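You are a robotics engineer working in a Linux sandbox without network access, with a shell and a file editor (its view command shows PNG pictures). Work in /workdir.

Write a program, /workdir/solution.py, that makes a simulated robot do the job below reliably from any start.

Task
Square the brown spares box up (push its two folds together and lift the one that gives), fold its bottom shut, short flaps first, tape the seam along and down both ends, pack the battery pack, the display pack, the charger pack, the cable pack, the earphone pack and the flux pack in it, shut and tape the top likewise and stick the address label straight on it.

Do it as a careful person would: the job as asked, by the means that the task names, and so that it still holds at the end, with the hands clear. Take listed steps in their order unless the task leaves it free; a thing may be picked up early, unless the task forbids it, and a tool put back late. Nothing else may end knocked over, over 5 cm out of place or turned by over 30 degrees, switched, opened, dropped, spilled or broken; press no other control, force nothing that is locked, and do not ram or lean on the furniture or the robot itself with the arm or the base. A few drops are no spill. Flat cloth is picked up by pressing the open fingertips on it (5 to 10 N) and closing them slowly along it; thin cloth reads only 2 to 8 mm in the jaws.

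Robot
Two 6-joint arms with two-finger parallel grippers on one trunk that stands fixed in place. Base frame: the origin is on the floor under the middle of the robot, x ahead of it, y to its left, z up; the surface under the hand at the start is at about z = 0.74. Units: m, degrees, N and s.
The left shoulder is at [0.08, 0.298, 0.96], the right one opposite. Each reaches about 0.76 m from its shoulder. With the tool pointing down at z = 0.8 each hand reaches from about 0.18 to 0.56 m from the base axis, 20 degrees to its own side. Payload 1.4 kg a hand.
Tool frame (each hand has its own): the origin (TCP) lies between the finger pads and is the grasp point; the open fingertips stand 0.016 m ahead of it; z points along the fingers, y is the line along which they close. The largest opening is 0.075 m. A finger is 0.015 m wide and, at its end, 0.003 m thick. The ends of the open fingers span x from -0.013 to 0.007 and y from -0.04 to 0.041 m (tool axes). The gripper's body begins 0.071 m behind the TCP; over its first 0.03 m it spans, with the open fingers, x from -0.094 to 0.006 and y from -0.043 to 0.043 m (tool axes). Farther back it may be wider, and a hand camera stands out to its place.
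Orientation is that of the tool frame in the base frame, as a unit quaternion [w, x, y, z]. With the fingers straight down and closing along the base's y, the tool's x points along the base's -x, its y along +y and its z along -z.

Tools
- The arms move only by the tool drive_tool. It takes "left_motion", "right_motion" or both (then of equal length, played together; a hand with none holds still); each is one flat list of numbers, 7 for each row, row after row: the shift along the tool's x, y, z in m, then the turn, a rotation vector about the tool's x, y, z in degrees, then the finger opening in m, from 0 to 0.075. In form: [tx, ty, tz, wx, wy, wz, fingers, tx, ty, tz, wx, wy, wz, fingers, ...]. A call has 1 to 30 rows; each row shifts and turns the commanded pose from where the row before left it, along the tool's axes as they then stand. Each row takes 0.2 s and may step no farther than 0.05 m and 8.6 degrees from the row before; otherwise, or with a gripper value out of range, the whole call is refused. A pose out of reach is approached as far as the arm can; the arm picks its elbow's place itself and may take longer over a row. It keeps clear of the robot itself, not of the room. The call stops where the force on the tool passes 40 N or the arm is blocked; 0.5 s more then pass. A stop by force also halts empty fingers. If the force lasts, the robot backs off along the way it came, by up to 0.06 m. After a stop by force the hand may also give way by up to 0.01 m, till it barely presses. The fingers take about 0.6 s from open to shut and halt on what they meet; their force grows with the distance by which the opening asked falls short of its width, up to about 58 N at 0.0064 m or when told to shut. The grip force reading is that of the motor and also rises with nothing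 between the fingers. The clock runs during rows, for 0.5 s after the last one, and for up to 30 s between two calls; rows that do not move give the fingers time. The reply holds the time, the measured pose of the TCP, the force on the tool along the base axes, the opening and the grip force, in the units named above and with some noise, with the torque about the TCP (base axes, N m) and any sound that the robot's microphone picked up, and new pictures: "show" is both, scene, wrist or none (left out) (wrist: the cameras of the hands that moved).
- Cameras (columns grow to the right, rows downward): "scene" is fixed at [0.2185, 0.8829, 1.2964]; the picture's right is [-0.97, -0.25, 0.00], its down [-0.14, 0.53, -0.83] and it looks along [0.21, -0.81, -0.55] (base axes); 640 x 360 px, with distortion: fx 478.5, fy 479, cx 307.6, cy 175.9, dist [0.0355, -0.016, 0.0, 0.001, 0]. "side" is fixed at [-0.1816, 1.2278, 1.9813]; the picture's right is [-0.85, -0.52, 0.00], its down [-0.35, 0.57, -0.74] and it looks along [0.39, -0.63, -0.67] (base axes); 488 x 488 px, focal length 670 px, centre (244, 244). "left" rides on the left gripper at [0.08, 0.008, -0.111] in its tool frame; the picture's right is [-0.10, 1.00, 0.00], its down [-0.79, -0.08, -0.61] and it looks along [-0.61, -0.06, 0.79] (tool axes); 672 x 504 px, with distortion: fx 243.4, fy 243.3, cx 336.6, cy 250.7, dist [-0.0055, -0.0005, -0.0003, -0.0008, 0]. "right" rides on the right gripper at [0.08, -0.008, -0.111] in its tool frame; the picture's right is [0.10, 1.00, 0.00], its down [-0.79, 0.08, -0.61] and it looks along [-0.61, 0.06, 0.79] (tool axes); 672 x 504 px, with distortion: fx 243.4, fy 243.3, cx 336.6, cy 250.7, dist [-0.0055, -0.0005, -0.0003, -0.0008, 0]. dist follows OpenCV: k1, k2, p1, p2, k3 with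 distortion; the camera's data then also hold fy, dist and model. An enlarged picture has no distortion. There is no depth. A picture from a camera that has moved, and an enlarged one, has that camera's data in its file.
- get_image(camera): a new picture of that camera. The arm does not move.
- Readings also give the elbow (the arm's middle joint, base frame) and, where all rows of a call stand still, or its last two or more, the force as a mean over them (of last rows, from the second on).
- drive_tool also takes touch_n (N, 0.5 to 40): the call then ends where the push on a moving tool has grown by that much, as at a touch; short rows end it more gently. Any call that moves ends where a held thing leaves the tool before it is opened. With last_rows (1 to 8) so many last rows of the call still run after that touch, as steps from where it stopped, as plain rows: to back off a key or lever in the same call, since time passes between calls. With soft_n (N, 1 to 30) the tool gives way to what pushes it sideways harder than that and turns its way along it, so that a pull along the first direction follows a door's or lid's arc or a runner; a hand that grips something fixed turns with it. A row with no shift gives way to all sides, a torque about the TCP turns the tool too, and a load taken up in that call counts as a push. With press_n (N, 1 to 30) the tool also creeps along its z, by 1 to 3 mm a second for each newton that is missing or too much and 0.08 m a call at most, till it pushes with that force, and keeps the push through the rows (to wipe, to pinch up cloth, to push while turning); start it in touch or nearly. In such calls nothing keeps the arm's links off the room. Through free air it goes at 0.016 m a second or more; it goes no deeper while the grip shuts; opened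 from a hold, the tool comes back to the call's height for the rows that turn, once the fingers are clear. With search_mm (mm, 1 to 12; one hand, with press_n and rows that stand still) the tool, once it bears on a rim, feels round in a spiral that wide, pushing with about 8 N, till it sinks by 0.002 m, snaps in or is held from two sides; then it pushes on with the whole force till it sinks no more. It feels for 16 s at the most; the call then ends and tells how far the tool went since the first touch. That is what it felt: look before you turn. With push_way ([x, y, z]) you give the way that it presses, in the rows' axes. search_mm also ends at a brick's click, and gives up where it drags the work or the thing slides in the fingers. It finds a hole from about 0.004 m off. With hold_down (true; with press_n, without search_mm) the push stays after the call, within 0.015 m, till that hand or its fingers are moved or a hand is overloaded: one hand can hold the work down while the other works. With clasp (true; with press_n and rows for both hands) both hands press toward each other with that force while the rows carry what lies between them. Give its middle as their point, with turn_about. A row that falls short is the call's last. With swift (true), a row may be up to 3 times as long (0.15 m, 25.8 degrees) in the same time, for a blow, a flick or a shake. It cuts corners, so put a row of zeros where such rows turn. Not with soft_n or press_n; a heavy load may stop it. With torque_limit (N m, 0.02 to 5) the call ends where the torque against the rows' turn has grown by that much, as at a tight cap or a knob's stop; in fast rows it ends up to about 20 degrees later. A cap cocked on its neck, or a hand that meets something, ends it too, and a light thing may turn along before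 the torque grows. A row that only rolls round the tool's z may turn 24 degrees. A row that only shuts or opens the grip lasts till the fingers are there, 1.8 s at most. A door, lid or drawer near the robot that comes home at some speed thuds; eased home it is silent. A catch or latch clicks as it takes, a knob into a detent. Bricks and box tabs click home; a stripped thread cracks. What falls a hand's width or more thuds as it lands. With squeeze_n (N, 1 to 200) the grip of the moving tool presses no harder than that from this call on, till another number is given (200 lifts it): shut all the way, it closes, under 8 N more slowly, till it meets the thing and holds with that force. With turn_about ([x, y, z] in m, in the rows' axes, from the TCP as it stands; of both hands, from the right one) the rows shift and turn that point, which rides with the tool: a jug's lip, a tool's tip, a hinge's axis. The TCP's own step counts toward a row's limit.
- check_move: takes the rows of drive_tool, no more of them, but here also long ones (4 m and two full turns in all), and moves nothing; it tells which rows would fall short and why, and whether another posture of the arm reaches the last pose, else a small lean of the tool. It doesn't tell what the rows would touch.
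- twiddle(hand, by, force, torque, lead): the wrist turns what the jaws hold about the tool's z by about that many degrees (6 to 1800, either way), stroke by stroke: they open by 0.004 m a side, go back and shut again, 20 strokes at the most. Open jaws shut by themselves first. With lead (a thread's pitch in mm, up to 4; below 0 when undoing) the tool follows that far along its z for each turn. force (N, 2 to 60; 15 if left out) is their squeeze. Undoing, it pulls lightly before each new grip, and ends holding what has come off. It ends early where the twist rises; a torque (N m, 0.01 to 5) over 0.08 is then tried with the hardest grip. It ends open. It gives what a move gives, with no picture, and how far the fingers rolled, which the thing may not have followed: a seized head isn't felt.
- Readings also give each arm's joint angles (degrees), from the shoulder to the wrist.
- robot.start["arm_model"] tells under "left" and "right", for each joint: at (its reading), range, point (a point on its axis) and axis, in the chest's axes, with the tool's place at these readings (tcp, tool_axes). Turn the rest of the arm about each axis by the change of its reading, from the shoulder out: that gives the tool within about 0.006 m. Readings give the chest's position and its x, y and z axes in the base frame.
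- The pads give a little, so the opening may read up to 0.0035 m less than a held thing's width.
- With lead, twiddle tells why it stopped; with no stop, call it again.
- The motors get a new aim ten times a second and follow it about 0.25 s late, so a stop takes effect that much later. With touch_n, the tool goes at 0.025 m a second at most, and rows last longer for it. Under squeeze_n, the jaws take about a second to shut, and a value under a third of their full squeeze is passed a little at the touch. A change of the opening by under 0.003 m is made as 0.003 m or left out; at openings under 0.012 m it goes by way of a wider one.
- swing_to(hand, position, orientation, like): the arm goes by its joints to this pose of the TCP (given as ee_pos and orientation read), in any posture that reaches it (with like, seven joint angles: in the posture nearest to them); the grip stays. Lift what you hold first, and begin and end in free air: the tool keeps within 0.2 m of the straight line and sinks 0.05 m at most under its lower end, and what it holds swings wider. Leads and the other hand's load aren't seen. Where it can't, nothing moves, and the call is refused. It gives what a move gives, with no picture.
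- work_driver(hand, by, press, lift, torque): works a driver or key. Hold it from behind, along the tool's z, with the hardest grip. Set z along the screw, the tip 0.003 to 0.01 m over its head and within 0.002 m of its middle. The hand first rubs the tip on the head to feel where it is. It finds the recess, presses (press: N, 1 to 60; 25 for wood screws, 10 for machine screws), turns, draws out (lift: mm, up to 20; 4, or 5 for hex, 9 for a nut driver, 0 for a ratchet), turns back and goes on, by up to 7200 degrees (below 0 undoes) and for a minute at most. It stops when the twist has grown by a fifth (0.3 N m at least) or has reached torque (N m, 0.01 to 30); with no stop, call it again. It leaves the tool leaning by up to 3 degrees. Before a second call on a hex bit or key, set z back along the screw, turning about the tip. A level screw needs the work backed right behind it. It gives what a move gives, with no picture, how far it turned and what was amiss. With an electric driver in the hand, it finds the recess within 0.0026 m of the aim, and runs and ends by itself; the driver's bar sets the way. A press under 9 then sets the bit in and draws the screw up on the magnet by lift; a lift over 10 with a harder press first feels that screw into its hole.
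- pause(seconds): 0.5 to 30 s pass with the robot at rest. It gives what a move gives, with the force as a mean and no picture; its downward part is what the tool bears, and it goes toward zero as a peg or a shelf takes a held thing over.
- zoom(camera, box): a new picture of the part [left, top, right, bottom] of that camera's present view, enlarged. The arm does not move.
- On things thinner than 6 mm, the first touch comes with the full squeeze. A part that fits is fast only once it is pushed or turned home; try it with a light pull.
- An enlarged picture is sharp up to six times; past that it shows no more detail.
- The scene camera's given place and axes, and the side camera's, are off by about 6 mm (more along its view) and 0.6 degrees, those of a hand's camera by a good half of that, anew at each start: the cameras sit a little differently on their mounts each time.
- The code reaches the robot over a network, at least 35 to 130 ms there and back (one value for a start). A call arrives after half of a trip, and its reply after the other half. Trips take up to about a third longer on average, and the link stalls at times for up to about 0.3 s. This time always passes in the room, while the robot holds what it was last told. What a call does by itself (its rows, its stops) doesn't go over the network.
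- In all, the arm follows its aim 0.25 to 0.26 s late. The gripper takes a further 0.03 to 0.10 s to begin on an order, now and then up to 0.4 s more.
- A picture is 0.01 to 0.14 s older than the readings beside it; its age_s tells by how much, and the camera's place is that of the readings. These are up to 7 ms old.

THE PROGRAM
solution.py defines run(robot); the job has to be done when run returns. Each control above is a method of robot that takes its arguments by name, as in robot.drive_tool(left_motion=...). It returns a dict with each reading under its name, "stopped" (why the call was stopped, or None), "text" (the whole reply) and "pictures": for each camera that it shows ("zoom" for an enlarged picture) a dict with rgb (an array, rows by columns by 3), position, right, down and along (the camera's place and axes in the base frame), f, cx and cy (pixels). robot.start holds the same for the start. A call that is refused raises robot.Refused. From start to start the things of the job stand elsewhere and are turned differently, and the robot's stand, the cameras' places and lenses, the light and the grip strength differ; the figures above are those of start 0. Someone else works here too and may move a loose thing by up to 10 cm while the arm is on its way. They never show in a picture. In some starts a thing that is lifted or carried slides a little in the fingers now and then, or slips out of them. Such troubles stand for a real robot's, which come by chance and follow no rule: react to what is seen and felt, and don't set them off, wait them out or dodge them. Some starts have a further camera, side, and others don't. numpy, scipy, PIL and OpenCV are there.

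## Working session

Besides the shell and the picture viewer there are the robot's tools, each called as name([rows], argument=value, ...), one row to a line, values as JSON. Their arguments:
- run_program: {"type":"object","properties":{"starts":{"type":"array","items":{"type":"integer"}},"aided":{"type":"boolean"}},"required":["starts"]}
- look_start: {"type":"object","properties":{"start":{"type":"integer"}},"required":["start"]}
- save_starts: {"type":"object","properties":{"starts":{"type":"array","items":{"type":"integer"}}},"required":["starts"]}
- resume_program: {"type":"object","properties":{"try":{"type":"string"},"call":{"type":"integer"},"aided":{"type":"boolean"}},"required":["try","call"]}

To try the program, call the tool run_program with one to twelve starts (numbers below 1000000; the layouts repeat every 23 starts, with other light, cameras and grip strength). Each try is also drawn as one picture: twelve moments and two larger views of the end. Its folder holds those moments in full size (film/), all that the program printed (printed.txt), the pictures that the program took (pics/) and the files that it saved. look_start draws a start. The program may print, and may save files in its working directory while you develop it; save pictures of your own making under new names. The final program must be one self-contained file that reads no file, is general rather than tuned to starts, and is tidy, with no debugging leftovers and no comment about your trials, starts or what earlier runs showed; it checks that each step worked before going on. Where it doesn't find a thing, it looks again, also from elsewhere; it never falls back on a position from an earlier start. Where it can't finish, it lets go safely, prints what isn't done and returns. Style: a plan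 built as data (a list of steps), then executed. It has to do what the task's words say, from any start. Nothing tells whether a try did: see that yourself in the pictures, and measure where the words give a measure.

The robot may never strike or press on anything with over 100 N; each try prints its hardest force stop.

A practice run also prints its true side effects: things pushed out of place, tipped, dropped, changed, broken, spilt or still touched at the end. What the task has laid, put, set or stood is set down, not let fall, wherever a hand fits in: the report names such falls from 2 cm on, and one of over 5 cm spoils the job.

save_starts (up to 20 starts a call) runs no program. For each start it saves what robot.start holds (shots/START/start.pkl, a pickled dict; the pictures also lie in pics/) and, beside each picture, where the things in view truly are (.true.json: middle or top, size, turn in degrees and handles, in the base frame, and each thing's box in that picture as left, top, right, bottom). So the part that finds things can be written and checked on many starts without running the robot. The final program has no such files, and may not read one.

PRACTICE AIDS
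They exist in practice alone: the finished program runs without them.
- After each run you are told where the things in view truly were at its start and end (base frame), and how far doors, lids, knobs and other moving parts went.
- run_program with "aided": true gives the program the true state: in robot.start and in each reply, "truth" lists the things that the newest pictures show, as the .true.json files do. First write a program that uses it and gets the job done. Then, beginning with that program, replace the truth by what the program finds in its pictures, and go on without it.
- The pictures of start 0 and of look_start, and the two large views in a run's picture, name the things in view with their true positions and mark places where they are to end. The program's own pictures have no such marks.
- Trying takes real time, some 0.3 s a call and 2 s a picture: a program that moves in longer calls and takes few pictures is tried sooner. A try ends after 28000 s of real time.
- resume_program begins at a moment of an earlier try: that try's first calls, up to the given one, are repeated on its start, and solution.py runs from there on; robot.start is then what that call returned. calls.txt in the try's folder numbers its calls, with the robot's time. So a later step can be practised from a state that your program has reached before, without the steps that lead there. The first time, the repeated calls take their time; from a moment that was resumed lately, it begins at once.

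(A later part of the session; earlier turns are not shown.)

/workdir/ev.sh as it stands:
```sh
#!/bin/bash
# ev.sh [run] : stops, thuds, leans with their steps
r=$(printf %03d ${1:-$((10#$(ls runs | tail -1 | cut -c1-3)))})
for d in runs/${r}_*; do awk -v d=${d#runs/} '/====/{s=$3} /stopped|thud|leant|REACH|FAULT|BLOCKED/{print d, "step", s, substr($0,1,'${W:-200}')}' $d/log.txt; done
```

run_program(starts=[43,50,25,12,13,16,19,34,24,26,28,29], aided=true)

```text
start 43: the program ran to its end; ended at 1063 s after 757 calls; force stops 0; side effects: none; picture: runs/091_start43/film.png
truly, at the start (base frame, m): brown spares box middle [0.271, 0.076, 0.742], turned -11.0 degrees; battery pack middle [0.302, 0.26, 0.751], turned -49.0 degrees; brown spares box inside top [0.263, 0.035, 0.818], turned -11.0 degrees; display pack middle [0.232, 0.398, 0.752], turned 173.0 degrees; charger pack middle [0.42, 0.289, 0.758], turned -93.0 degrees; cable pack middle [0.604, 0.397, 0.754], turned -44.0 degrees; earphone pack middle [0.308, 0.47, 0.755], turned -89.0 degrees; flux pack middle [0.375, 0.364, 0.756], turned 156.0 degrees; address label middle [0.313, -0.404, 0.815], turned -88.0 degrees; brown spares box left bottom flap middle [0.221, 0.002, 0.748], turned to 0.0 degrees (shut 90.0, open 0.0); brown spares box front bottom flap middle [0.255, -0.009, 0.742], turned to 0.0 degrees (shut 90.0, open 0.0); brown spares box left wall middle [0.237, 0.083, 0.748], turned to 2.0 degrees (shut 90.0, open 0.0); brown spares box back bottom flap middle [0.402, -0.037, 0.751], turned to 0.0 degrees (shut 90.0, open 0.0); brown spares box back wall middle [0.418, 0.048, 0.751], turned to 178.0 degrees (shut 90.0, open 0.0); brown spares box left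 top flap middle [0.252, 0.164, 0.748], turned to 0.0 degrees (shut 90.0, open 0.0); brown spares box front top flap middle [0.287, 0.161, 0.742], turned to 0.0 degrees (shut 90.0, open 0.0)
truly, at the end (base frame, m): brown spares box middle [0.438, 0.054, 0.79], turned -34.0 degrees; display pack middle [0.418, 0.02, 0.756], turned -33.0 degrees; charger pack middle [0.368, -0.041, 0.762], turned -35.0 degrees; cable pack middle [0.277, 0.375, 0.754], turned -10.0 degrees; earphone pack middle [0.308, 0.47, 0.755], turned -89.0 degrees; flux pack middle [0.375, 0.364, 0.756], turned 156.0 degrees; address label middle [0.313, -0.404, 0.815], turned -88.0 degrees; brown spares box back top flap middle [0.357, -0.076, 0.876], turned to 0.3 degrees (shut 90.0, open 0.0); label feeder middle [0.339, -0.403, 0.777], turned -88.0 degrees; red tape gun middle [0.386, -0.226, 0.769], turned -39.0 degrees; brown spares box left top flap middle [0.305, 0.052, 0.872], turned to 0.4 degrees (shut 90.0, open 0.0); brown spares box back wall middle [0.356, -0.076, 0.79], turned to 92.6 degrees (shut 90.0, open 0.0); brown spares box front top flap middle [0.438, 0.055, 0.876], turned to -0.2 degrees (shut 90.0, open 0.0); brown spares box right top flap middle [0.49, -0.074, 0.872], turned to 0.0 degrees (shut 90.0, open 0.0); brown spares box left wall middle [0.305, 0.052, 0.79], turned to 87.4 degrees (shut 90.0, open 0.0); brown spares box right wall middle [0.489, -0.074, 0.79], turned to 87.4 degrees (shut 90.0, open 0.0)
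truly, parts that move: brown spares box left bottom flap turns from 90 (shut) to 0 (open) degrees: 0 at the start, 0 to 154.5 on the way, 90.5 at the end; brown spares box front bottom flap turns from 90 (shut) to 0 (open) degrees: 0 at the start, -2.1 to 90.4 on the way, 90.2 at the end; brown spares box left wall turns from 90 (shut) to 0 (open) degrees: 2 at the start, 2 to 135 on the way, 87.4 at the end; brown spares box back bottom flap turns from 90 (shut) to 0 (open) degrees: 0 at the start, -18.1 to 90.4 on the way, 90.3 at the end; brown spares box back wall turns from 90 (shut) to 0 (open) degrees: 178 at the start, 45 to 178 on the way, 92.6 at the end; brown spares box left top flap turns from 90 (shut) to 0 (open) degrees: 0 at the start, 0 to 0.4 on the way, 0.4 at the end; brown spares box front top flap turns from 90 (shut) to 0 (open) degrees: 0 at the start, -0.4 to 4.1 on the way, -0.2 at the end; brown spares box back top flap turns from 90 (shut) to 0 (open) degrees: 0 at the start, -0.8 to 2.7 on the way, 0.3 at the end
Could not pack the cable pack: the cable pack is out of reach.
Not done: pack the cable pack; pack the earphone pack; pack the flux pack; turn the box for its short flaps; fold the short top flaps; turn the box for taping; fold the long top flaps; tape the top; turn the box for the label; put the tape gun back; stick the label on; smooth the label down.

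start 50: the program ran to its end; ended at 176 s after 90 calls; force stops 0; side effects: none; picture: runs/091_start50/film.png
truly, at the start (base frame, m): brown spares box middle [0.382, 0.133, 0.742], turned -104.0 degrees; battery pack middle [0.545, 0.422, 0.751], turned -47.0 degrees; brown spares box inside top [0.341, 0.143, 0.818], turned -104.0 degrees; display pack middle [0.346, 0.518, 0.752], turned -171.0 degrees; charger pack middle [0.456, 0.303, 0.758], turned 53.0 degrees; cable pack middle [0.412, 0.406, 0.754], turned -86.0 degrees; earphone pack middle [0.24, 0.371, 0.755], turned 69.0 degrees; flux pack middle [0.331, 0.329, 0.756], turned -90.0 degrees; address label middle [0.613, -0.255, 0.815], turned -118.0 degrees; brown spares box back bottom flap middle [0.262, 0.007, 0.751], turned to 0.0 degrees (shut 90.0, open 0.0); brown spares box back wall middle [0.346, -0.013, 0.751], turned to 178.0 degrees (shut 90.0, open 0.0); brown spares box front bottom flap middle [0.298, 0.153, 0.742], turned to 0.0 degrees (shut 90.0, open 0.0); brown spares box left bottom flap middle [0.31, 0.186, 0.748], turned to 0.0 degrees (shut 90.0, open 0.0); brown spares box left wall middle [0.39, 0.167, 0.748], turned to 2.0 degrees (shut 90.0, open 0.0); brown spares box back top flap middle [0.43, -0.033, 0.751], turned to 0.0 degrees (shut 90.0, open 0.0); brown spares box front top flap middle [0.466, 0.112, 0.742], turned to 0.0 degrees (shut 90.0, open 0.0)
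truly, at the end (base frame, m): brown spares box middle [0.382, 0.133, 0.742], turned -104.0 degrees; battery pack middle [0.545, 0.422, 0.751], turned -47.0 degrees; brown spares box inside top [0.341, 0.143, 0.818], turned -104.0 degrees; display pack middle [0.346, 0.518, 0.752], turned -171.0 degrees; charger pack middle [0.456, 0.303, 0.758], turned 53.0 degrees; cable pack middle [0.412, 0.406, 0.754], turned -86.0 degrees; earphone pack middle [0.238, 0.372, 0.755], turned 70.0 degrees; flux pack middle [0.291, 0.355, 0.756], turned -82.0 degrees; address label middle [0.613, -0.255, 0.815], turned -118.0 degrees; red tape gun middle [0.366, -0.208, 0.769], turned -3.0 degrees; brown spares box left bottom flap middle [0.31, 0.186, 0.748], turned to 0.0 degrees (shut 90.0, open 0.0); brown spares box front bottom flap middle [0.298, 0.153, 0.742], turned to 0.0 degrees (shut 90.0, open 0.0); brown spares box left wall middle [0.39, 0.167, 0.748], turned to 2.0 degrees (shut 90.0, open 0.0); brown spares box left top flap middle [0.47, 0.147, 0.748], turned to 0.0 degrees (shut 90.0, open 0.0); brown spares box right wall middle [0.338, -0.047, 0.744], turned to 2.0 degrees (shut 90.0, open 0.0); brown spares box front top flap middle [0.466, 0.112, 0.742], turned to 0.0 degrees (shut 90.0, open 0.0)
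truly, parts that move: brown spares box back bottom flap turns from 90 (shut) to 0 (open) degrees: 0 at the start, 0 to 0 on the way, 0 at the end; brown spares box back wall turns from 90 (shut) to 0 (open) degrees: 178 at the start, 178 to 178 on the way, 178 at the end; brown spares box front bottom flap turns from 90 (shut) to 0 (open) degrees: 0 at the start, 0 to 0 on the way, 0 at the end; brown spares box left bottom flap turns from 90 (shut) to 0 (open) degrees: 0 at the start, 0 to 0 on the way, 0 at the end; brown spares box left wall turns from 90 (shut) to 0 (open) degrees: 2 at the start, 2 to 2 on the way, 2 at the end; brown spares box back top flap turns from 90 (shut) to 0 (open) degrees: 0 at the start, 0 to 0 on the way, 0 at the end; brown spares box front top flap turns from 90 (shut) to 0 (open) degrees: 0 at the start, 0 to 0 on the way, 0 at the end; brown spares box left top flap turns from 90 (shut) to 0 (open) degrees: 0 at the start, 0 to 0 on the way, 0 at the end
Could not move the packs out of the way: it is not where it was.
Not done: move the packs out of the way; square the box up; stand it bottom up; fold the short bottom flaps; lay the tape gun ready; turn the box for taping; fold the long bottom flaps; tape the bottom; turn the box over; stand it for packing; pack the battery pack; pack the display pack; pack the charger pack; pack the cable pack; pack the earphone pack; pack the flux pack; turn the box for its short flaps; fold the short top flaps; turn the box for taping; fold the long top flaps; tape the top; turn the box for the label; put the tape gun back; stick the label on; smooth the label down.

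start 25: the program ran to its end; ended at 666 s after 438 calls; force stops 0; side effects: none; picture: runs/091_start25/film.png
truly, at the start (base frame, m): brown spares box middle [0.46, 0.017, 0.742], turned -59.0 degrees; battery pack middle [0.386, 0.258, 0.751], turned 99.0 degrees; brown spares box inside top [0.424, -0.005, 0.818], turned -59.0 degrees; display pack middle [0.509, 0.286, 0.752], turned 37.0 degrees; charger pack middle [0.491, 0.414, 0.758], turned 90.0 degrees; cable pack middle [0.645, 0.102, 0.754], turned 43.0 degrees; earphone pack middle [0.701, 0.378, 0.755], turned -84.0 degrees; flux pack middle [0.621, 0.218, 0.756], turned -29.0 degrees; address label middle [0.71, -0.43, 0.815], turned -81.0 degrees; brown spares box left bottom flap middle [0.371, 0.005, 0.748], turned to 0.0 degrees (shut 90.0, open 0.0); brown spares box front bottom flap middle [0.386, -0.027, 0.742], turned to 0.0 degrees (shut 90.0, open 0.0); brown spares box left wall middle [0.442, 0.047, 0.748], turned to 2.0 degrees (shut 90.0, open 0.0); brown spares box left top flap middle [0.513, 0.089, 0.748], turned to 0.0 degrees (shut 90.0, open 0.0); brown spares box back bottom flap middle [0.462, -0.156, 0.751], turned to 0.0 degrees (shut 90.0, open 0.0); brown spares box front top flap middle [0.534, 0.061, 0.742], turned to 0.0 degrees (shut 90.0, open 0.0); brown spares box back wall middle [0.537, -0.112, 0.751], turned to 178.0 degrees (shut 90.0, open 0.0)
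truly, at the end (base frame, m): brown spares box middle [0.397, -0.085, 0.864], turned -32.0 degrees; battery pack middle [0.35, 0.499, 0.751], turned -175.0 degrees; brown spares box inside top [0.437, -0.02, 0.906], turned -32.0 degrees; display pack middle [0.509, 0.286, 0.752], turned 37.0 degrees; charger pack middle [0.491, 0.414, 0.758], turned 90.0 degrees; cable pack middle [0.647, 0.289, 0.754], turned 61.0 degrees; earphone pack middle [0.701, 0.378, 0.755], turned -84.0 degrees; flux pack middle [0.349, 0.395, 0.756], turned 77.0 degrees; address label middle [0.71, -0.43, 0.815], turned -81.0 degrees; brown spares box front bottom flap middle [0.413, -0.06, 0.936], turned to 51.3 degrees (shut 90.0, open 0.0); brown spares box left wall middle [0.345, 0.037, 0.864], turned to 87.4 degrees (shut 90.0, open 0.0); brown spares box left bottom flap middle [0.377, 0.016, 0.906], turned to 93.7 degrees (shut 90.0, open 0.0); brown spares box right bottom flap middle [0.504, -0.06, 0.906], turned to 93.2 degrees (shut 90.0, open 0.0); brown spares box front top flap middle [0.397, -0.084, 0.778], turned to 1.9 degrees (shut 90.0, open 0.0); brown spares box back bottom flap middle [0.468, 0.016, 0.936], turned to 51.9 degrees (shut 90.0, open 0.0); red tape gun middle [0.514, -0.347, 0.767], turned 100.0 degrees
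truly, parts that move: brown spares box left bottom flap turns from 90 (shut) to 0 (open) degrees: 0 at the start, 0 to 154.6 on the way, 93.7 at the end; brown spares box front bottom flap turns from 90 (shut) to 0 (open) degrees: 0 at the start, -1.8 to 90.4 on the way, 51.3 at the end; brown spares box left wall turns from 90 (shut) to 0 (open) degrees: 2 at the start, 2 to 135 on the way, 87.4 at the end; brown spares box left top flap turns from 90 (shut) to 0 (open) degrees: 0 at the start, 0 to 0 on the way, 0 at the end; brown spares box back bottom flap turns from 90 (shut) to 0 (open) degrees: 0 at the start, -17.1 to 90.4 on the way, 51.9 at the end; brown spares box front top flap turns from 90 (shut) to 0 (open) degrees: 0 at the start, -0.7 to 2.9 on the way, 1.9 at the end; brown spares box back wall turns from 90 (shut) to 0 (open) degrees: 178 at the start, 45 to 178 on the way, 92.6 at the end; brown spares box back top flap turns from 90 (shut) to 0 (open) degrees: 0 at the start, -0.5 to 3.6 on the way, 1 at the end
Could not tape the bottom: it is not where it was.
Not done: tape the bottom; turn the box over; stand it for packing; pack the battery pack; pack the display pack; pack the charger pack; pack the cable pack; pack the earphone pack; pack the flux pack; turn the box for its short flaps; fold the short top flaps; turn the box for taping; fold the long top flaps; tape the top; turn the box for the label; put the tape gun back; stick the label on; smooth the label down.

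start 12: the program ran to its end; ended at 1674 s after 1186 calls; force stops 0; side effects: none; picture: runs/091_start12/film.png
truly, at the start (base frame, m): brown spares box middle [0.317, 0.166, 0.742], turned -85.0 degrees; battery pack middle [0.385, 0.516, 0.751], turned 157.0 degrees; brown spares box inside top [0.275, 0.163, 0.818], turned -85.0 degrees; display pack middle [0.605, 0.454, 0.752], turned -148.0 degrees; charger pack middle [0.411, 0.372, 0.758], turned 83.0 degrees; cable pack middle [0.555, 0.154, 0.754], turned -22.0 degrees; earphone pack middle [0.569, 0.302, 0.755], turned 152.0 degrees; flux pack middle [0.527, 0.069, 0.756], turned 2.0 degrees; address label middle [0.509, -0.354, 0.815], turned -93.0 degrees; brown spares box left bottom flap middle [0.232, 0.194, 0.748], turned to 0.0 degrees (shut 90.0, open 0.0); brown spares box left wall middle [0.314, 0.201, 0.748], turned to 2.0 degrees (shut 90.0, open 0.0); brown spares box front bottom flap middle [0.231, 0.159, 0.742], turned to 0.0 degrees (shut 90.0, open 0.0); brown spares box left top flap middle [0.396, 0.209, 0.748], turned to 0.0 degrees (shut 90.0, open 0.0); label feeder middle [0.535, -0.355, 0.777], turned -93.0 degrees; brown spares box front top flap middle [0.403, 0.174, 0.742], turned to 0.0 degrees (shut 90.0, open 0.0); red tape gun middle [0.489, -0.195, 0.769], turned 7.0 degrees
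truly, at the end (base frame, m): brown spares box middle [0.481, 0.013, 0.79], turned -94.0 degrees; flux pack middle [0.356, 0.032, 0.795], turned -5.0 degrees; address label middle [0.427, 0.011, 0.84], turned -4.0 degrees; brown spares box left top flap middle [0.41, 0.091, 0.832], turned to 93.1 degrees (shut 90.0, open 0.0); brown spares box left wall middle [0.412, 0.129, 0.79], turned to 89.0 degrees (shut 90.0, open 0.0); brown spares box right top flap middle [0.398, -0.056, 0.834], turned to 90.0 degrees (shut 90.0, open 0.0); brown spares box right wall middle [0.395, -0.094, 0.79], turned to 89.0 degrees (shut 90.0, open 0.0); brown spares box back top flap middle [0.365, 0.019, 0.838], turned to 90.3 degrees (shut 90.0, open 0.0); red tape gun middle [0.493, -0.195, 0.769], turned 7.0 degrees; brown spares box back wall middle [0.327, 0.022, 0.79], turned to 91.0 degrees (shut 90.0, open 0.0); label feeder middle [0.535, -0.355, 0.777], turned -93.0 degrees; brown spares box front top flap middle [0.443, 0.016, 0.838], turned to 90.3 degrees (shut 90.0, open 0.0); brown spares box back bottom flap middle [0.365, 0.019, 0.742], turned to 90.0 degrees (shut 90.0, open 0.0); brown spares box front bottom flap middle [0.443, 0.016, 0.742], turned to 90.0 degrees (shut 90.0, open 0.0)
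truly, parts that move: brown spares box left bottom flap turns from 90 (shut) to 0 (open) degrees: 0 at the start, 0 to 154.8 on the way, 90.7 at the end; brown spares box left wall turns from 90 (shut) to 0 (open) degrees: 2 at the start, 2 to 135 on the way, 89 at the end; brown spares box front bottom flap turns from 90 (shut) to 0 (open) degrees: 0 at the start, -1.5 to 90.4 on the way, 90 at the end; brown spares box left top flap turns from 90 (shut) to 0 (open) degrees: 0 at the start, 0 to 153.6 on the way, 93.1 at the end; brown spares box front top flap turns from 90 (shut) to 0 (open) degrees: 0 at the start, -0.5 to 90.5 on the way, 90.3 at the end; brown spares box right wall turns from 90 (shut) to 0 (open) degrees: 2 at the start, 2 to 135 on the way, 89 at the end; brown spares box right bottom flap turns from 90 (shut) to 0 (open) degrees: -0 at the start, -0 to 152.6 on the way, 89.7 at the end; brown spares box back wall turns from 90 (shut) to 0 (open) degrees: 178 at the start, 45 to 178 on the way, 91 at the end
The box is packed, taped and labelled.

start 13: the program ran to its end; ended at 1668 s after 1207 calls; force stops 0; side effects: none; picture: runs/091_start13/film.png
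truly, at the start (base frame, m): brown spares box middle [0.46, 0.155, 0.742], turned -90.0 degrees; battery pack middle [0.339, 0.511, 0.751], turned 112.0 degrees; brown spares box inside top [0.418, 0.155, 0.818], turned -90.0 degrees; display pack middle [0.388, 0.356, 0.752], turned 147.0 degrees; charger pack middle [0.68, 0.431, 0.758], turned 176.0 degrees; cable pack middle [0.633, 0.246, 0.754], turned -120.0 degrees; earphone pack middle [0.625, 0.511, 0.755], turned -71.0 degrees; flux pack middle [0.575, 0.415, 0.756], turned -140.0 degrees; address label middle [0.595, -0.347, 0.815], turned -90.0 degrees; brown spares box back bottom flap middle [0.374, 0.005, 0.751], turned to 0.0 degrees (shut 90.0, open 0.0); brown spares box right bottom flap middle [0.378, -0.03, 0.744], turned to -0.0 degrees (shut 90.0, open 0.0); brown spares box back wall middle [0.46, 0.005, 0.751], turned to 178.0 degrees (shut 90.0, open 0.0); brown spares box left bottom flap middle [0.378, 0.19, 0.748], turned to 0.0 degrees (shut 90.0, open 0.0); brown spares box front bottom flap middle [0.374, 0.155, 0.742], turned to 0.0 degrees (shut 90.0, open 0.0); brown spares box left wall middle [0.46, 0.19, 0.748], turned to 2.0 degrees (shut 90.0, open 0.0); brown spares box back top flap middle [0.546, 0.005, 0.751], turned to 0.0 degrees (shut 90.0, open 0.0)
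truly, at the end (base frame, m): brown spares box middle [0.493, 0.017, 0.79], turned -93.0 degrees; address label middle [0.442, 0.017, 0.84], turned -4.0 degrees; brown spares box left top flap middle [0.421, 0.094, 0.832], turned to 93.6 degrees (shut 90.0, open 0.0); brown spares box left wall middle [0.423, 0.132, 0.79], turned to 89.0 degrees (shut 90.0, open 0.0); brown spares box right top flap middle [0.411, -0.053, 0.834], turned to 90.0 degrees (shut 90.0, open 0.0); brown spares box right wall middle [0.409, -0.091, 0.79], turned to 89.0 degrees (shut 90.0, open 0.0); brown spares box back top flap middle [0.378, 0.021, 0.838], turned to 90.3 degrees (shut 90.0, open 0.0); red tape gun middle [0.484, -0.2, 0.769], turned 1.0 degrees; brown spares box back wall middle [0.34, 0.024, 0.79], turned to 91.0 degrees (shut 90.0, open 0.0); brown spares box front top flap middle [0.455, 0.019, 0.838], turned to 90.3 degrees (shut 90.0, open 0.0); label feeder middle [0.621, -0.347, 0.777], turned -90.0 degrees
truly, parts that move: brown spares box back bottom flap turns from 90 (shut) to 0 (open) degrees: 0 at the start, -17.2 to 90.5 on the way, 90 at the end; brown spares box right bottom flap turns from 90 (shut) to 0 (open) degrees: -0 at the start, -0 to 153.6 on the way, 89.7 at the end; brown spares box back wall turns from 90 (shut) to 0 (open) degrees: 178 at the start, 45 to 178 on the way, 91 at the end; brown spares box left bottom flap turns from 90 (shut) to 0 (open) degrees: 0 at the start, 0 to 154.6 on the way, 90.5 at the end; brown spares box front bottom flap turns from 90 (shut) to 0 (open) degrees: 0 at the start, 0 to 90.4 on the way, 90 at the end; brown spares box left wall turns from 90 (shut) to 0 (open) degrees: 2 at the start, 2 to 135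 on the way, 89 at the end; brown spares box back top flap turns from 90 (shut) to 0 (open) degrees: 0 at the start, -1.4 to 90.5 on the way, 90.3 at the end; brown spares box right wall turns from 90 (shut) to 0 (open) degrees: 2 at the start, 2 to 135 on the way, 89 at the end
The box is packed, taped and labelled.

start 16: the program ran to its end; ended at 1726 s after 1228 calls; force stops 0; side effects: none; picture: runs/091_start16/film.png
truly, at the start (base frame, m): brown spares box middle [0.34, 0.038, 0.742], turned -90.0 degrees; battery pack middle [0.419, 0.266, 0.751], turned -164.0 degrees; brown spares box inside top [0.298, 0.038, 0.818], turned -90.0 degrees; display pack middle [0.363, 0.381, 0.752], turned -40.0 degrees; charger pack middle [0.622, 0.206, 0.758], turned -156.0 degrees; cable pack middle [0.57, 0.333, 0.754], turned -157.0 degrees; earphone pack middle [0.513, 0.203, 0.755], turned 99.0 degrees; flux pack middle [0.326, 0.277, 0.756], turned -9.0 degrees; address label middle [0.569, -0.453, 0.815], turned -94.0 degrees; brown spares box back bottom flap middle [0.254, -0.113, 0.751], turned to 0.0 degrees (shut 90.0, open 0.0); brown spares box left wall middle [0.339, 0.073, 0.748], turned to 2.0 degrees (shut 90.0, open 0.0); brown spares box front bottom flap middle [0.253, 0.037, 0.742], turned to 0.0 degrees (shut 90.0, open 0.0); brown spares box back wall middle [0.341, -0.112, 0.751], turned to 178.0 degrees (shut 90.0, open 0.0); brown spares box left bottom flap middle [0.257, 0.072, 0.748], turned to 0.0 degrees (shut 90.0, open 0.0); brown spares box left top flap middle [0.422, 0.074, 0.748], turned to 0.0 degrees (shut 90.0, open 0.0); brown spares box front top flap middle [0.426, 0.039, 0.742], turned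 to 0.0 degrees (shut 90.0, open 0.0)
truly, at the end (base frame, m): brown spares box middle [0.476, 0.012, 0.79], turned -95.0 degrees; flux pack middle [0.348, 0.026, 0.795], turned -5.0 degrees; address label middle [0.425, 0.014, 0.84], turned -4.0 degrees; brown spares box left top flap middle [0.407, 0.091, 0.832], turned to 93.5 degrees (shut 90.0, open 0.0); brown spares box left wall middle [0.409, 0.129, 0.79], turned to 88.9 degrees (shut 90.0, open 0.0); brown spares box right top flap middle [0.392, -0.056, 0.834], turned to 90.0 degrees (shut 90.0, open 0.0); brown spares box right wall middle [0.389, -0.094, 0.79], turned to 88.9 degrees (shut 90.0, open 0.0); red tape gun middle [0.449, -0.312, 0.769], turned -1.0 degrees; brown spares box back top flap middle [0.361, 0.02, 0.838], turned to 90.2 degrees (shut 90.0, open 0.0); brown spares box back wall middle [0.323, 0.024, 0.79], turned to 91.1 degrees (shut 90.0, open 0.0); brown spares box front top flap middle [0.438, 0.015, 0.838], turned to 90.3 degrees (shut 90.0, open 0.0); yellow scrap tray middle [0.51, 0.525, 0.752], turned -90.0 degrees; label feeder middle [0.595, -0.455, 0.777], turned -94.0 degrees
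truly, parts that move: brown spares box back bottom flap turns from 90 (shut) to 0 (open) degrees: 0 at the start, -18.4 to 90.5 on the way, 90 at the end; brown spares box left wall turns from 90 (shut) to 0 (open) degrees: 2 at the start, 2 to 135 on the way, 88.9 at the end; brown spares box front bottom flap turns from 90 (shut) to 0 (open) degrees: 0 at the start, -1.5 to 90.4 on the way, 90 at the end; brown spares box back wall turns from 90 (shut) to 0 (open) degrees: 178 at the start, 45 to 178 on the way, 91.1 at the end; brown spares box left bottom flap turns from 90 (shut) to 0 (open) degrees: 0 at the start, 0 to 154.3 on the way, 90.2 at the end; brown spares box left top flap turns from 90 (shut) to 0 (open) degrees: 0 at the start, 0 to 154.1 on the way, 93.5 at the end; brown spares box front top flap turns from 90 (shut) to 0 (open) degrees: 0 at the start, -0.5 to 90.5 on the way, 90.3 at the end; brown spares box back top flap turns from 90 (shut) to 0 (open) degrees: 0 at the start, -0.9 to 90.4 on the way, 90.2 at the end
The box is packed, taped and labelled.

start 19: the program ran to its end; ended at 1695 s after 1250 calls; force stops 1, the hardest at 40 N; side effects: none; picture: runs/091_start19/film.png
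truly, at the start (base frame, m): brown spares box middle [0.457, 0.088, 0.742], turned -102.0 degrees; battery pack middle [0.352, 0.382, 0.751], turned 25.0 degrees; brown spares box inside top [0.416, 0.097, 0.818], turned -102.0 degrees; display pack middle [0.696, 0.367, 0.752], turned -104.0 degrees; charger pack middle [0.586, 0.338, 0.758], turned -12.0 degrees; cable pack middle [0.678, 0.253, 0.754], turned -96.0 degrees; earphone pack middle [0.453, 0.357, 0.755], turned 148.0 degrees; flux pack middle [0.476, 0.267, 0.756], turned 133.0 degrees; address label middle [0.623, -0.401, 0.815], turned -93.0 degrees; brown spares box back bottom flap middle [0.34, -0.039, 0.751], turned to 0.0 degrees (shut 90.0, open 0.0); brown spares box right bottom flap middle [0.337, -0.075, 0.744], turned to -0.0 degrees (shut 90.0, open 0.0); brown spares box back wall middle [0.425, -0.058, 0.751], turned to 178.0 degrees (shut 90.0, open 0.0); brown spares box left bottom flap middle [0.384, 0.14, 0.748], turned to 0.0 degrees (shut 90.0, open 0.0); brown spares box front bottom flap middle [0.372, 0.107, 0.742], turned to 0.0 degrees (shut 90.0, open 0.0); brown spares box left wall middle [0.464, 0.123, 0.748], turned to 2.0 degrees (shut 90.0, open 0.0); brown spares box back top flap middle [0.509, -0.077, 0.751], turned to 0.0 degrees (shut 90.0, open 0.0)
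truly, at the end (base frame, m): brown spares box middle [0.483, 0.01, 0.79], turned -95.0 degrees; address label middle [0.429, 0.014, 0.84], turned -5.0 degrees; brown spares box left top flap middle [0.413, 0.089, 0.832], turned to 93.2 degrees (shut 90.0, open 0.0); brown spares box left wall middle [0.416, 0.127, 0.79], turned to 88.9 degrees (shut 90.0, open 0.0); brown spares box right wall middle [0.397, -0.096, 0.79], turned to 88.9 degrees (shut 90.0, open 0.0); brown spares box right top flap middle [0.399, -0.058, 0.834], turned to 90.0 degrees (shut 90.0, open 0.0); brown spares box back top flap middle [0.368, 0.018, 0.838], turned to 90.2 degrees (shut 90.0, open 0.0); brown spares box back wall middle [0.33, 0.021, 0.79], turned to 91.1 degrees (shut 90.0, open 0.0); brown spares box front top flap middle [0.445, 0.014, 0.838], turned to 90.3 degrees (shut 90.0, open 0.0); red tape gun middle [0.546, -0.222, 0.769], turned 5.0 degrees; label feeder middle [0.65, -0.402, 0.777], turned -93.0 degrees
truly, parts that move: brown spares box back bottom flap turns from 90 (shut) to 0 (open) degrees: 0 at the start, -17.5 to 90.5 on the way, 90 at the end; brown spares box right bottom flap turns from 90 (shut) to 0 (open) degrees: -0 at the start, -0 to 153.2 on the way, 89.7 at the end; brown spares box back wall turns from 90 (shut) to 0 (open) degrees: 178 at the start, 45 to 178 on the way, 91.1 at the end; brown spares box left bottom flap turns from 90 (shut) to 0 (open) degrees: 0 at the start, 0 to 153.8 on the way, 90.1 at the end; brown spares box front bottom flap turns from 90 (shut) to 0 (open) degrees: 0 at the start, 0 to 90.4 on the way, 90 at the end; brown spares box left wall turns from 90 (shut) to 0 (open) degrees: 2 at the start, 2 to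 135 on the way, 88.9 at the end; brown spares box back top flap turns from 90 (shut) to 0 (open) degrees: 0 at the start, -1.4 to 90.4 on the way, 90.2 at the end; brown spares box right wall turns from 90 (shut) to 0 (open) degrees: 2 at the start, 2 to 135 on the way, 88.9 at the end
The box is packed, taped and labelled.

start 34: the program ran to its end; ended at 1631 s after 1236 calls; force stops 0; side effects: none; picture: runs/091_start34/film.png
truly, at the start (base frame, m): brown spares box middle [0.432, 0.141, 0.742], turned -84.0 degrees; battery pack middle [0.613, 0.34, 0.751], turned -77.0 degrees; brown spares box inside top [0.39, 0.136, 0.818], turned -84.0 degrees; display pack middle [0.408, 0.394, 0.752], turned 54.0 degrees; charger pack middle [0.5, 0.326, 0.758], turned 163.0 degrees; cable pack middle [0.614, 0.166, 0.754], turned 94.0 degrees; earphone pack middle [0.711, 0.288, 0.755], turned -20.0 degrees; flux pack middle [0.646, 0.486, 0.756], turned 111.0 degrees; address label middle [0.673, -0.353, 0.815], turned -82.0 degrees; brown spares box back bottom flap middle [0.362, -0.018, 0.751], turned to 0.0 degrees (shut 90.0, open 0.0); brown spares box front bottom flap middle [0.346, 0.131, 0.742], turned to 0.0 degrees (shut 90.0, open 0.0); brown spares box back wall middle [0.448, -0.008, 0.751], turned to 178.0 degrees (shut 90.0, open 0.0); brown spares box left bottom flap middle [0.346, 0.167, 0.748], turned to 0.0 degrees (shut 90.0, open 0.0); brown spares box left wall middle [0.428, 0.176, 0.748], turned to 2.0 degrees (shut 90.0, open 0.0); brown spares box back top flap middle [0.534, 0.001, 0.751], turned to 0.0 degrees (shut 90.0, open 0.0); brown spares box left top flap middle [0.51, 0.185, 0.748], turned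 to 0.0 degrees (shut 90.0, open 0.0)
truly, at the end (base frame, m): brown spares box middle [0.521, 0.011, 0.79], turned -94.0 degrees; address label middle [0.465, 0.01, 0.84], turned -2.0 degrees; brown spares box left top flap middle [0.449, 0.088, 0.832], turned to 93.2 degrees (shut 90.0, open 0.0); brown spares box left wall middle [0.451, 0.127, 0.79], turned to 89.0 degrees (shut 90.0, open 0.0); brown spares box right top flap middle [0.439, -0.059, 0.834], turned to 90.0 degrees (shut 90.0, open 0.0); brown spares box right wall middle [0.437, -0.097, 0.79], turned to 89.0 degrees (shut 90.0, open 0.0); brown spares box back top flap middle [0.405, 0.016, 0.838], turned to 90.3 degrees (shut 90.0, open 0.0); brown spares box back wall middle [0.367, 0.019, 0.79], turned to 91.0 degrees (shut 90.0, open 0.0); brown spares box front top flap middle [0.483, 0.014, 0.838], turned to 90.3 degrees (shut 90.0, open 0.0); red tape gun middle [0.545, -0.174, 0.769], turned -2.0 degrees
truly, parts that move: brown spares box back bottom flap turns from 90 (shut) to 0 (open) degrees: 0 at the start, -16.5 to 90.4 on the way, 90 at the end; brown spares box front bottom flap turns from 90 (shut) to 0 (open) degrees: 0 at the start, 0 to 90.5 on the way, 90 at the end; brown spares box back wall turns from 90 (shut) to 0 (open) degrees: 178 at the start, 45 to 178 on the way, 91 at the end; brown spares box left bottom flap turns from 90 (shut) to 0 (open) degrees: 0 at the start, 0 to 154.4 on the way, 90.3 at the end; brown spares box left wall turns from 90 (shut) to 0 (open) degrees: 2 at the start, 2 to 135 on the way, 89 at the end; brown spares box back top flap turns from 90 (shut) to 0 (open) degrees: 0 at the start, -1.2 to 90.5 on the way, 90.3 at the end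; brown spares box left top flap turns from 90 (shut) to 0 (open) degrees: 0 at the start, 0 to 153.8 on the way, 93.2 at the end; brown spares box right bottom flap turns from 90 (shut) to 0 (open) degrees: -0 at the start, -0 to 153.9 on the way, 89.7 at the end
The box is packed, taped and labelled.

start 24: the program ran to its end; ended at 1624 s after 1170 calls; force stops 0; side effects: none; picture: runs/091_start24/film.png
truly, at the start (base frame, m): brown spares box middle [0.335, 0.049, 0.742], turned -59.0 degrees; battery pack middle [0.255, 0.259, 0.751], turned -80.0 degrees; brown spares box inside top [0.299, 0.027, 0.818], turned -59.0 degrees; display pack middle [0.601, 0.361, 0.752], turned -164.0 degrees; charger pack middle [0.235, 0.429, 0.758], turned 9.0 degrees; cable pack middle [0.5, 0.32, 0.754], turned -74.0 degrees; earphone pack middle [0.471, 0.246, 0.755], turned 88.0 degrees; flux pack middle [0.352, 0.361, 0.756], turned 103.0 degrees; address label middle [0.488, -0.451, 0.815], turned -92.0 degrees; brown spares box front bottom flap middle [0.261, 0.004, 0.742], turned to 0.0 degrees (shut 90.0, open 0.0); brown spares box left bottom flap middle [0.246, 0.036, 0.748], turned to 0.0 degrees (shut 90.0, open 0.0); brown spares box left wall middle [0.317, 0.079, 0.748], turned to 2.0 degrees (shut 90.0, open 0.0); brown spares box back bottom flap middle [0.339, -0.124, 0.751], turned to 0.0 degrees (shut 90.0, open 0.0); brown spares box back wall middle [0.413, -0.079, 0.751], turned to 178.0 degrees (shut 90.0, open 0.0); brown spares box left top flap middle [0.387, 0.122, 0.748], turned to 0.0 degrees (shut 90.0, open 0.0); brown spares box front top flap middle [0.409, 0.094, 0.742], turned to 0.0 degrees (shut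 90.0, open 0.0)
truly, at the end (base frame, m): brown spares box middle [0.482, 0.009, 0.79], turned -94.0 degrees; address label middle [0.43, 0.011, 0.84], turned -5.0 degrees; brown spares box left top flap middle [0.411, 0.087, 0.832], turned to 93.1 degrees (shut 90.0, open 0.0); brown spares box left wall middle [0.414, 0.125, 0.79], turned to 89.0 degrees (shut 90.0, open 0.0); brown spares box right top flap middle [0.399, -0.06, 0.834], turned to 90.0 degrees (shut 90.0, open 0.0); red tape gun middle [0.453, -0.285, 0.769], turned -7.0 degrees; brown spares box right wall middle [0.397, -0.098, 0.79], turned to 89.0 degrees (shut 90.0, open 0.0); brown spares box back top flap middle [0.367, 0.015, 0.838], turned to 90.2 degrees (shut 90.0, open 0.0); brown spares box back wall middle [0.329, 0.018, 0.79], turned to 91.0 degrees (shut 90.0, open 0.0); brown spares box front top flap middle [0.444, 0.012, 0.838], turned to 90.3 degrees (shut 90.0, open 0.0); label feeder middle [0.514, -0.452, 0.777], turned -92.0 degrees; brown spares box back bottom flap middle [0.367, 0.015, 0.742], turned to 90.0 degrees (shut 90.0, open 0.0); yellow scrap tray middle [0.46, 0.525, 0.752], turned -90.0 degrees; brown spares box front bottom flap middle [0.444, 0.012, 0.742], turned to 90.0 degrees (shut 90.0, open 0.0)
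truly, parts that move: brown spares box front bottom flap turns from 90 (shut) to 0 (open) degrees: 0 at the start, -0.5 to 90.4 on the way, 90 at the end; brown spares box left bottom flap turns from 90 (shut) to 0 (open) degrees: 0 at the start, 0 to 154.6 on the way, 90.5 at the end; brown spares box left wall turns from 90 (shut) to 0 (open) degrees: 2 at the start, 2 to 135 on the way, 89 at the end; brown spares box back bottom flap turns from 90 (shut) to 0 (open) degrees: 0 at the start, -18.1 to 90.5 on the way, 90 at the end; brown spares box back wall turns from 90 (shut) to 0 (open) degrees: 178 at the start, 45 to 178 on the way, 91 at the end; brown spares box left top flap turns from 90 (shut) to 0 (open) degrees: 0 at the start, 0 to 153.5 on the way, 93.1 at the end; brown spares box front top flap turns from 90 (shut) to 0 (open) degrees: 0 at the start, -0.5 to 90.5 on the way, 90.3 at the end; brown spares box right top flap turns from 90 (shut) to 0 (open) degrees: -0 at the start, -0 to 137.8 on the way, 90 at the end
The box is packed, taped and labelled.

start 26: the program ran to its end; ended at 1588 s after 1175 calls; force stops 0; side effects: none; picture: runs/091_start26/film.png
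truly, at the start (base frame, m): brown spares box middle [0.339, 0.038, 0.742], turned -88.0 degrees; battery pack middle [0.455, 0.322, 0.751], turned -152.0 degrees; brown spares box inside top [0.297, 0.037, 0.818], turned -88.0 degrees; display pack middle [0.283, 0.263, 0.752], turned -77.0 degrees; charger pack middle [0.233, 0.391, 0.758], turned 167.0 degrees; cable pack middle [0.542, 0.142, 0.754], turned -8.0 degrees; earphone pack middle [0.355, 0.357, 0.755], turned -95.0 degrees; flux pack middle [0.587, 0.302, 0.756], turned 104.0 degrees; address label middle [0.495, -0.447, 0.815], turned -90.0 degrees; brown spares box front bottom flap middle [0.253, 0.036, 0.742], turned to 0.0 degrees (shut 90.0, open 0.0); brown spares box left bottom flap middle [0.255, 0.071, 0.748], turned to 0.0 degrees (shut 90.0, open 0.0); brown spares box left wall middle [0.338, 0.073, 0.748], turned to 2.0 degrees (shut 90.0, open 0.0); brown spares box back bottom flap middle [0.257, -0.114, 0.751], turned to 0.0 degrees (shut 90.0, open 0.0); brown spares box back wall middle [0.344, -0.111, 0.751], turned to 178.0 degrees (shut 90.0, open 0.0); brown spares box left top flap middle [0.42, 0.076, 0.748], turned to 0.0 degrees (shut 90.0, open 0.0); brown spares box front top flap middle [0.425, 0.041, 0.742], turned to 0.0 degrees (shut 90.0, open 0.0)
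truly, at the end (base frame, m): brown spares box middle [0.481, 0.006, 0.79], turned -96.0 degrees; address label middle [0.431, 0.006, 0.84], turned -6.0 degrees; red tape gun middle [0.382, -0.303, 0.769], turned 2.0 degrees; brown spares box left top flap middle [0.413, 0.086, 0.832], turned to 93.5 degrees (shut 90.0, open 0.0); brown spares box left wall middle [0.416, 0.124, 0.79], turned to 89.0 degrees (shut 90.0, open 0.0); brown spares box right top flap middle [0.396, -0.061, 0.834], turned to 90.0 degrees (shut 90.0, open 0.0); brown spares box right wall middle [0.393, -0.099, 0.79], turned to 89.0 degrees (shut 90.0, open 0.0); brown spares box back top flap middle [0.366, 0.015, 0.838], turned to 90.3 degrees (shut 90.0, open 0.0); brown spares box back wall middle [0.328, 0.019, 0.79], turned to 91.0 degrees (shut 90.0, open 0.0); brown spares box front top flap middle [0.443, 0.01, 0.838], turned to 90.3 degrees (shut 90.0, open 0.0); label feeder middle [0.521, -0.447, 0.777], turned -90.0 degrees; yellow scrap tray middle [0.46, 0.525, 0.752], turned -90.0 degrees
truly, parts that move: brown spares box front bottom flap turns from 90 (shut) to 0 (open) degrees: 0 at the start, -1.2 to 90.4 on the way, 90 at the end; brown spares box left bottom flap turns from 90 (shut) to 0 (open) degrees: 0 at the start, 0 to 155.2 on the way, 90.9 at the end; brown spares box left wall turns from 90 (shut) to 0 (open) degrees: 2 at the start, 2 to 135 on the way, 89 at the end; brown spares box back bottom flap turns from 90 (shut) to 0 (open) degrees: 0 at the start, -19.3 to 90.4 on the way, 90 at the end; brown spares box back wall turns from 90 (shut) to 0 (open) degrees: 178 at the start, 45 to 178 on the way, 91 at the end; brown spares box left top flap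 turns from 90 (shut) to 0 (open) degrees: 0 at the start, 0 to 154.2 on the way, 93.5 at the end; brown spares box front top flap turns from 90 (shut) to 0 (open) degrees: 0 at the start, -0.2 to 90.5 on the way, 90.3 at the end; brown spares box back top flap turns from 90 (shut) to 0 (open) degrees: 0 at the start, -0.5 to 90.5 on the way, 90.3 at the end
The box is packed, taped and labelled.

start 28: the program ran to its end; ended at 969 s after 660 calls; force stops 0; side effects: none; picture: runs/091_start28/film.png
truly, at the start (base frame, m): brown spares box middle [0.396, 0.024, 0.742], turned -79.0 degrees; battery pack middle [0.428, 0.411, 0.751], turned 71.0 degrees; brown spares box inside top [0.355, 0.015, 0.818], turned -79.0 degrees; display pack middle [0.687, 0.363, 0.752], turned -155.0 degrees; charger pack middle [0.47, 0.286, 0.758], turned 73.0 degrees; cable pack middle [0.61, 0.091, 0.754], turned -122.0 degrees; earphone pack middle [0.365, 0.2, 0.755], turned -68.0 degrees; flux pack middle [0.662, 0.238, 0.756], turned -99.0 degrees; address label middle [0.593, -0.452, 0.815], turned -92.0 degrees; brown spares box back bottom flap middle [0.341, -0.14, 0.751], turned to 0.0 degrees (shut 90.0, open 0.0); brown spares box back wall middle [0.425, -0.124, 0.751], turned to 178.0 degrees (shut 90.0, open 0.0); brown spares box front bottom flap middle [0.312, 0.007, 0.742], turned to 0.0 degrees (shut 90.0, open 0.0); brown spares box left bottom flap middle [0.309, 0.042, 0.748], turned to 0.0 degrees (shut 90.0, open 0.0); brown spares box left wall middle [0.39, 0.058, 0.748], turned to 2.0 degrees (shut 90.0, open 0.0); brown spares box back top flap middle [0.51, -0.107, 0.751], turned to 0.0 degrees (shut 90.0, open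 0.0); brown spares box front top flap middle [0.481, 0.04, 0.742], turned to 0.0 degrees (shut 90.0, open 0.0)
truly, at the end (base frame, m): brown spares box middle [0.442, 0.055, 0.79], turned -35.0 degrees; display pack middle [0.534, 0.309, 0.752], turned 154.0 degrees; charger pack middle [0.465, 0.286, 0.758], turned 76.0 degrees; cable pack middle [0.355, 0.304, 0.754], turned -102.0 degrees; earphone pack middle [0.35, 0.499, 0.755], turned 3.0 degrees; flux pack middle [0.494, 0.353, 0.756], turned -89.0 degrees; address label middle [0.593, -0.452, 0.815], turned -92.0 degrees; brown spares box back top flap middle [0.36, -0.074, 0.876], turned to 0.5 degrees (shut 90.0, open 0.0); brown spares box left top flap middle [0.309, 0.055, 0.872], turned to 0.1 degrees (shut 90.0, open 0.0); brown spares box front top flap middle [0.442, 0.055, 0.876], turned to 0.6 degrees (shut 90.0, open 0.0); brown spares box back wall middle [0.359, -0.074, 0.79], turned to 92.5 degrees (shut 90.0, open 0.0); brown spares box left wall middle [0.309, 0.055, 0.79], turned to 87.5 degrees (shut 90.0, open 0.0); red tape gun middle [0.494, -0.283, 0.769], turned 59.0 degrees; brown spares box right top flap middle [0.493, -0.074, 0.872], turned to 0.0 degrees (shut 90.0, open 0.0); brown spares box left bottom flap middle [0.342, 0.034, 0.746], turned to 90.4 degrees (shut 90.0, open 0.0); brown spares box right wall middle [0.492, -0.074, 0.79], turned to 87.5 degrees (shut 90.0, open 0.0)
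truly, parts that move: brown spares box back bottom flap turns from 90 (shut) to 0 (open) degrees: 0 at the start, -18 to 90.5 on the way, 90.3 at the end; brown spares box back wall turns from 90 (shut) to 0 (open) degrees: 178 at the start, 45 to 178 on the way, 92.5 at the end; brown spares box front bottom flap turns from 90 (shut) to 0 (open) degrees: 0 at the start, -1.5 to 90.4 on the way, 90.3 at the end; brown spares box left bottom flap turns from 90 (shut) to 0 (open) degrees: 0 at the start, 0 to 154.3 on the way, 90.4 at the end; brown spares box left wall turns from 90 (shut) to 0 (open) degrees: 2 at the start, 2 to 135 on the way, 87.5 at the end; brown spares box back top flap turns from 90 (shut) to 0 (open) degrees: 0 at the start, -0.8 to 2.5 on the way, 0.5 at the end; brown spares box front top flap turns from 90 (shut) to 0 (open) degrees: 0 at the start, -0.3 to 1.5 on the way, 0.6 at the end; brown spares box left top flap turns from 90 (shut) to 0 (open) degrees: 0 at the start, 0 to 0.1 on the way, 0.1 at the end
Could not pack the display pack: it is not where it was.
Not done: pack the display pack; pack the charger pack; pack the cable pack; pack the earphone pack; pack the flux pack; turn the box for its short flaps; fold the short top flaps; turn the box for taping; fold the long top flaps; tape the top; turn the box for the label; put the tape gun back; stick the label on; smooth the label down.

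start 29: the program ran to its end; ended at 1699 s after 1238 calls; force stops 0; side effects: none; picture: runs/091_start29/film.png
truly, at the start (base frame, m): brown spares box middle [0.329, 0.084, 0.742], turned -84.0 degrees; battery pack middle [0.324, 0.257, 0.751], turned 23.0 degrees; brown spares box inside top [0.287, 0.079, 0.818], turned -84.0 degrees; display pack middle [0.634, 0.257, 0.752], turned -13.0 degrees; charger pack middle [0.438, 0.337, 0.758], turned 54.0 degrees; cable pack middle [0.312, 0.376, 0.754], turned -175.0 degrees; earphone pack middle [0.23, 0.302, 0.755], turned 36.0 degrees; flux pack middle [0.498, 0.174, 0.756], turned -80.0 degrees; address label middle [0.579, -0.451, 0.815], turned -86.0 degrees; brown spares box back bottom flap middle [0.258, -0.074, 0.751], turned to 0.0 degrees (shut 90.0, open 0.0); brown spares box back wall middle [0.344, -0.065, 0.751], turned to 178.0 degrees (shut 90.0, open 0.0); brown spares box front bottom flap middle [0.243, 0.075, 0.742], turned to 0.0 degrees (shut 90.0, open 0.0); brown spares box left bottom flap middle [0.243, 0.11, 0.748], turned to 0.0 degrees (shut 90.0, open 0.0); brown spares box left wall middle [0.325, 0.119, 0.748], turned to 2.0 degrees (shut 90.0, open 0.0); brown spares box back top flap middle [0.43, -0.057, 0.751], turned to 0.0 degrees (shut 90.0, open 0.0); brown spares box left top flap middle [0.407, 0.127, 0.748], turned to 0.0 degrees (shut 90.0, open 0.0)
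truly, at the end (base frame, m): brown spares box middle [0.488, 0.011, 0.79], turned -95.0 degrees; address label middle [0.435, 0.007, 0.84], turned -5.0 degrees; red tape gun middle [0.364, -0.306, 0.769], turned 5.0 degrees; brown spares box left top flap middle [0.419, 0.09, 0.832], turned to 93.7 degrees (shut 90.0, open 0.0); brown spares box left wall middle [0.422, 0.128, 0.79], turned to 88.9 degrees (shut 90.0, open 0.0); brown spares box right top flap middle [0.404, -0.056, 0.834], turned to 90.0 degrees (shut 90.0, open 0.0); brown spares box right wall middle [0.401, -0.094, 0.79], turned to 88.9 degrees (shut 90.0, open 0.0); brown spares box back top flap middle [0.373, 0.019, 0.838], turned to 90.3 degrees (shut 90.0, open 0.0); brown spares box back wall middle [0.335, 0.023, 0.79], turned to 91.1 degrees (shut 90.0, open 0.0); brown spares box front top flap middle [0.45, 0.015, 0.838], turned to 90.3 degrees (shut 90.0, open 0.0); yellow scrap tray middle [0.46, 0.525, 0.752], turned -90.0 degrees; label feeder middle [0.605, -0.449, 0.777], turned -86.0 degrees
truly, parts that move: brown spares box back bottom flap turns from 90 (shut) to 0 (open) degrees: 0 at the start, -16.7 to 90.5 on the way, 90 at the end; brown spares box back wall turns from 90 (shut) to 0 (open) degrees: 178 at the start, 45 to 178 on the way, 91.1 at the end; brown spares box front bottom flap turns from 90 (shut) to 0 (open) degrees: 0 at the start, -1.2 to 90.4 on the way, 90 at the end; brown spares box left bottom flap turns from 90 (shut) to 0 (open) degrees: 0 at the start, 0 to 155.3 on the way, 91 at the end; brown spares box left wall turns from 90 (shut) to 0 (open) degrees: 2 at the start, 2 to 135 on the way, 88.9 at the end; brown spares box back top flap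 turns from 90 (shut) to 0 (open) degrees: 0 at the start, -0.4 to 90.5 on the way, 90.3 at the end; brown spares box left top flap turns from 90 (shut) to 0 (open) degrees: 0 at the start, 0 to 154.5 on the way, 93.7 at the end; brown spares box front top flap turns from 90 (shut) to 0 (open) degrees: 0 at the start, -0.5 to 90.5 on the way, 90.3 at the end
The box is packed, taped and labelled.
```

```bash
cd /workdir; W=170 ./ev.sh; echo; tail -12 runs/091_start43/log.txt | cut -c1-170; echo; sed -n '/==== 2 /,$p' runs/091_start50/log.txt | cut -c1-170
```

```text
091_start19 step 4 [181] REACH left stand_up move 2 3 -2 [26 40 41 86 75 -53]
091_start19 step 13 [601] TEXT (stopped in row 4 (left hand): the force on the tool passed its limit at 40 N (the readings are from after the stop); the commanded pose is now the measured on
091_start19 step 13 [601] REACH left slide move 4 5 -106 [-10 79 28 73 90 99]
091_start25 step 6 [276] TEXT (stopped in row 7 (right hand): the held thing left the tool; the commanded pose is now the measured one)
091_start25 step 9 [399] TEXT (heard: thud stopped in row 5 (right hand): the held thing left the tool; the commanded pose is now the measured one)
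091_start26 step 15 [671] TEXT (stopped in row 2 (left hand): the held thing left the tool; the commanded pose is now the measured one)
091_start28 step 12 [586] TEXT (stopped in row 6 (left hand): the held thing left the tool; the commanded pose is now the measured one)
091_start29 step 12 [595] TEXT (stopped in row 1 (left hand): the held thing left the tool; the commanded pose is now the measured one)
091_start34 step 4 [195] REACH left stand_up move 2 3 -3 [24 48 28 85 66 -52]

[712]   IN charger [-9 -42 18] yaw 0.1674 tilt 0 age 0
[712] done T: c=[0.3978 -0.01174 0.79] front=[0.438, 0.054, 0.79] yaw=-34.0 tilt=90 th=[87.4] FB=90 LB=90 cpu 1.02
[712] ==== 15 pack the cable pack  clock 993.9
[716] find orange [0.608 0.396 135] 0.7677 [0.6098 0.395 136.1] 1 114
[716] fetch cable [0.6098 0.395 136.1] (90 -21)
[728] find orange [0.608 0.396 135] 0.7571 [0.611 0.395 135.7] 1 115
[728] fetch cable [0.611 0.395 135.7] (90 -21)
[736] pick l tip [0.598 0.38 0.756] e [0 -3 0] F (1.3 0.7 -1) g 0.064
[750] find orange [0.28 0.372 165] 0.7217 [0.2813 0.3747 169.6] 0.9304 107
[750] fetch cable [0.2813 0.3747 169.6] (90 9)
[750] TROUBLE the cable pack is out of reach
[752]  T: c=[0.3978 -0.01174 0.79] front=[0.438, 0.054, 0.79] yaw=-34.0 tilt=90 th=[87.4] 

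[51] ==== 2 move the packs out of the way  clock 93.2
[55] find purple [0.336 0.328 90] 0.9422 [0.3354 0.3265 90.77] 0.9167 110
[55] clear flux [0.3354 0.3265 90.77] (90 9) None
[55] way [[0.336 0.328] [0.328 0.336] [0.32 0.336] [0.312 0.34] [0.304 0.348] [0.296 0.356]] [0.296 0.356 0]
[61] dragged l tip [0.289 0.354 0.77] e [1 -0 1] F (3.3 0.5 -1.6) g 0
[66] find purple [0.3 0.352 90] 0.7811 [0.2973 0.352 97.21] 0.6593 89
[66] now [0.2973 0.352 97.21] (0.291 0.355 0.756) 0
[70] find white [0.628 0.248 165] 0.3201 [0.6204 0.2489 185.2] 0.2439 20
[70] find white [0.604 0.192 135] 0.1964 [0.6098 0.1928 141.2] 0.1782 18
[70] find white [0.46 0.296 45] 0.1744 [0.4639 0.2978 52.34] 0.517 76
[74] find white [0.616 0.508 120] 0.4098 [0.6174 0.5106 115.1] 0.2759 8
[74] find white [0.664 0.244 0] 0.3266 [0.6638 0.2416 -9.534] 0.06481 7
[74] find white [0.604 0.084 30] 0.3023 [0.5958 0.08545 127.6] 0.1892 14
[78] find white [0.46 0.296 45] 0.2429 [0.4641 0.2979 52.37] 0.4545 125
[78] find white [0.664 0.248 0] 0.2133 [0.663 0.2599 95.06] 0.05785 7
[78] find white [0.604 0.232 0] 0.2033 [0.6173 0.2335 95.46] 0.07317 12
[82] find white [0.656 0.556 90] 0.5502 [0.6577 0.5596 181.2] 0.2989 26
[82] find white [0.648 -0.096 45] 0.3611 [0.6477 -0.09518 50.67] 0.2526 24
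[82] find white [0.656 0.044 90] 0.3505 [0.6526 0.03973 94.6] 0.234 33
[82] TROUBLE it is not where it was
[84]  T: c= front=[0.382, 0.133, 0.742] yaw=-104.0 tilt=0 th=[2.0] 
```

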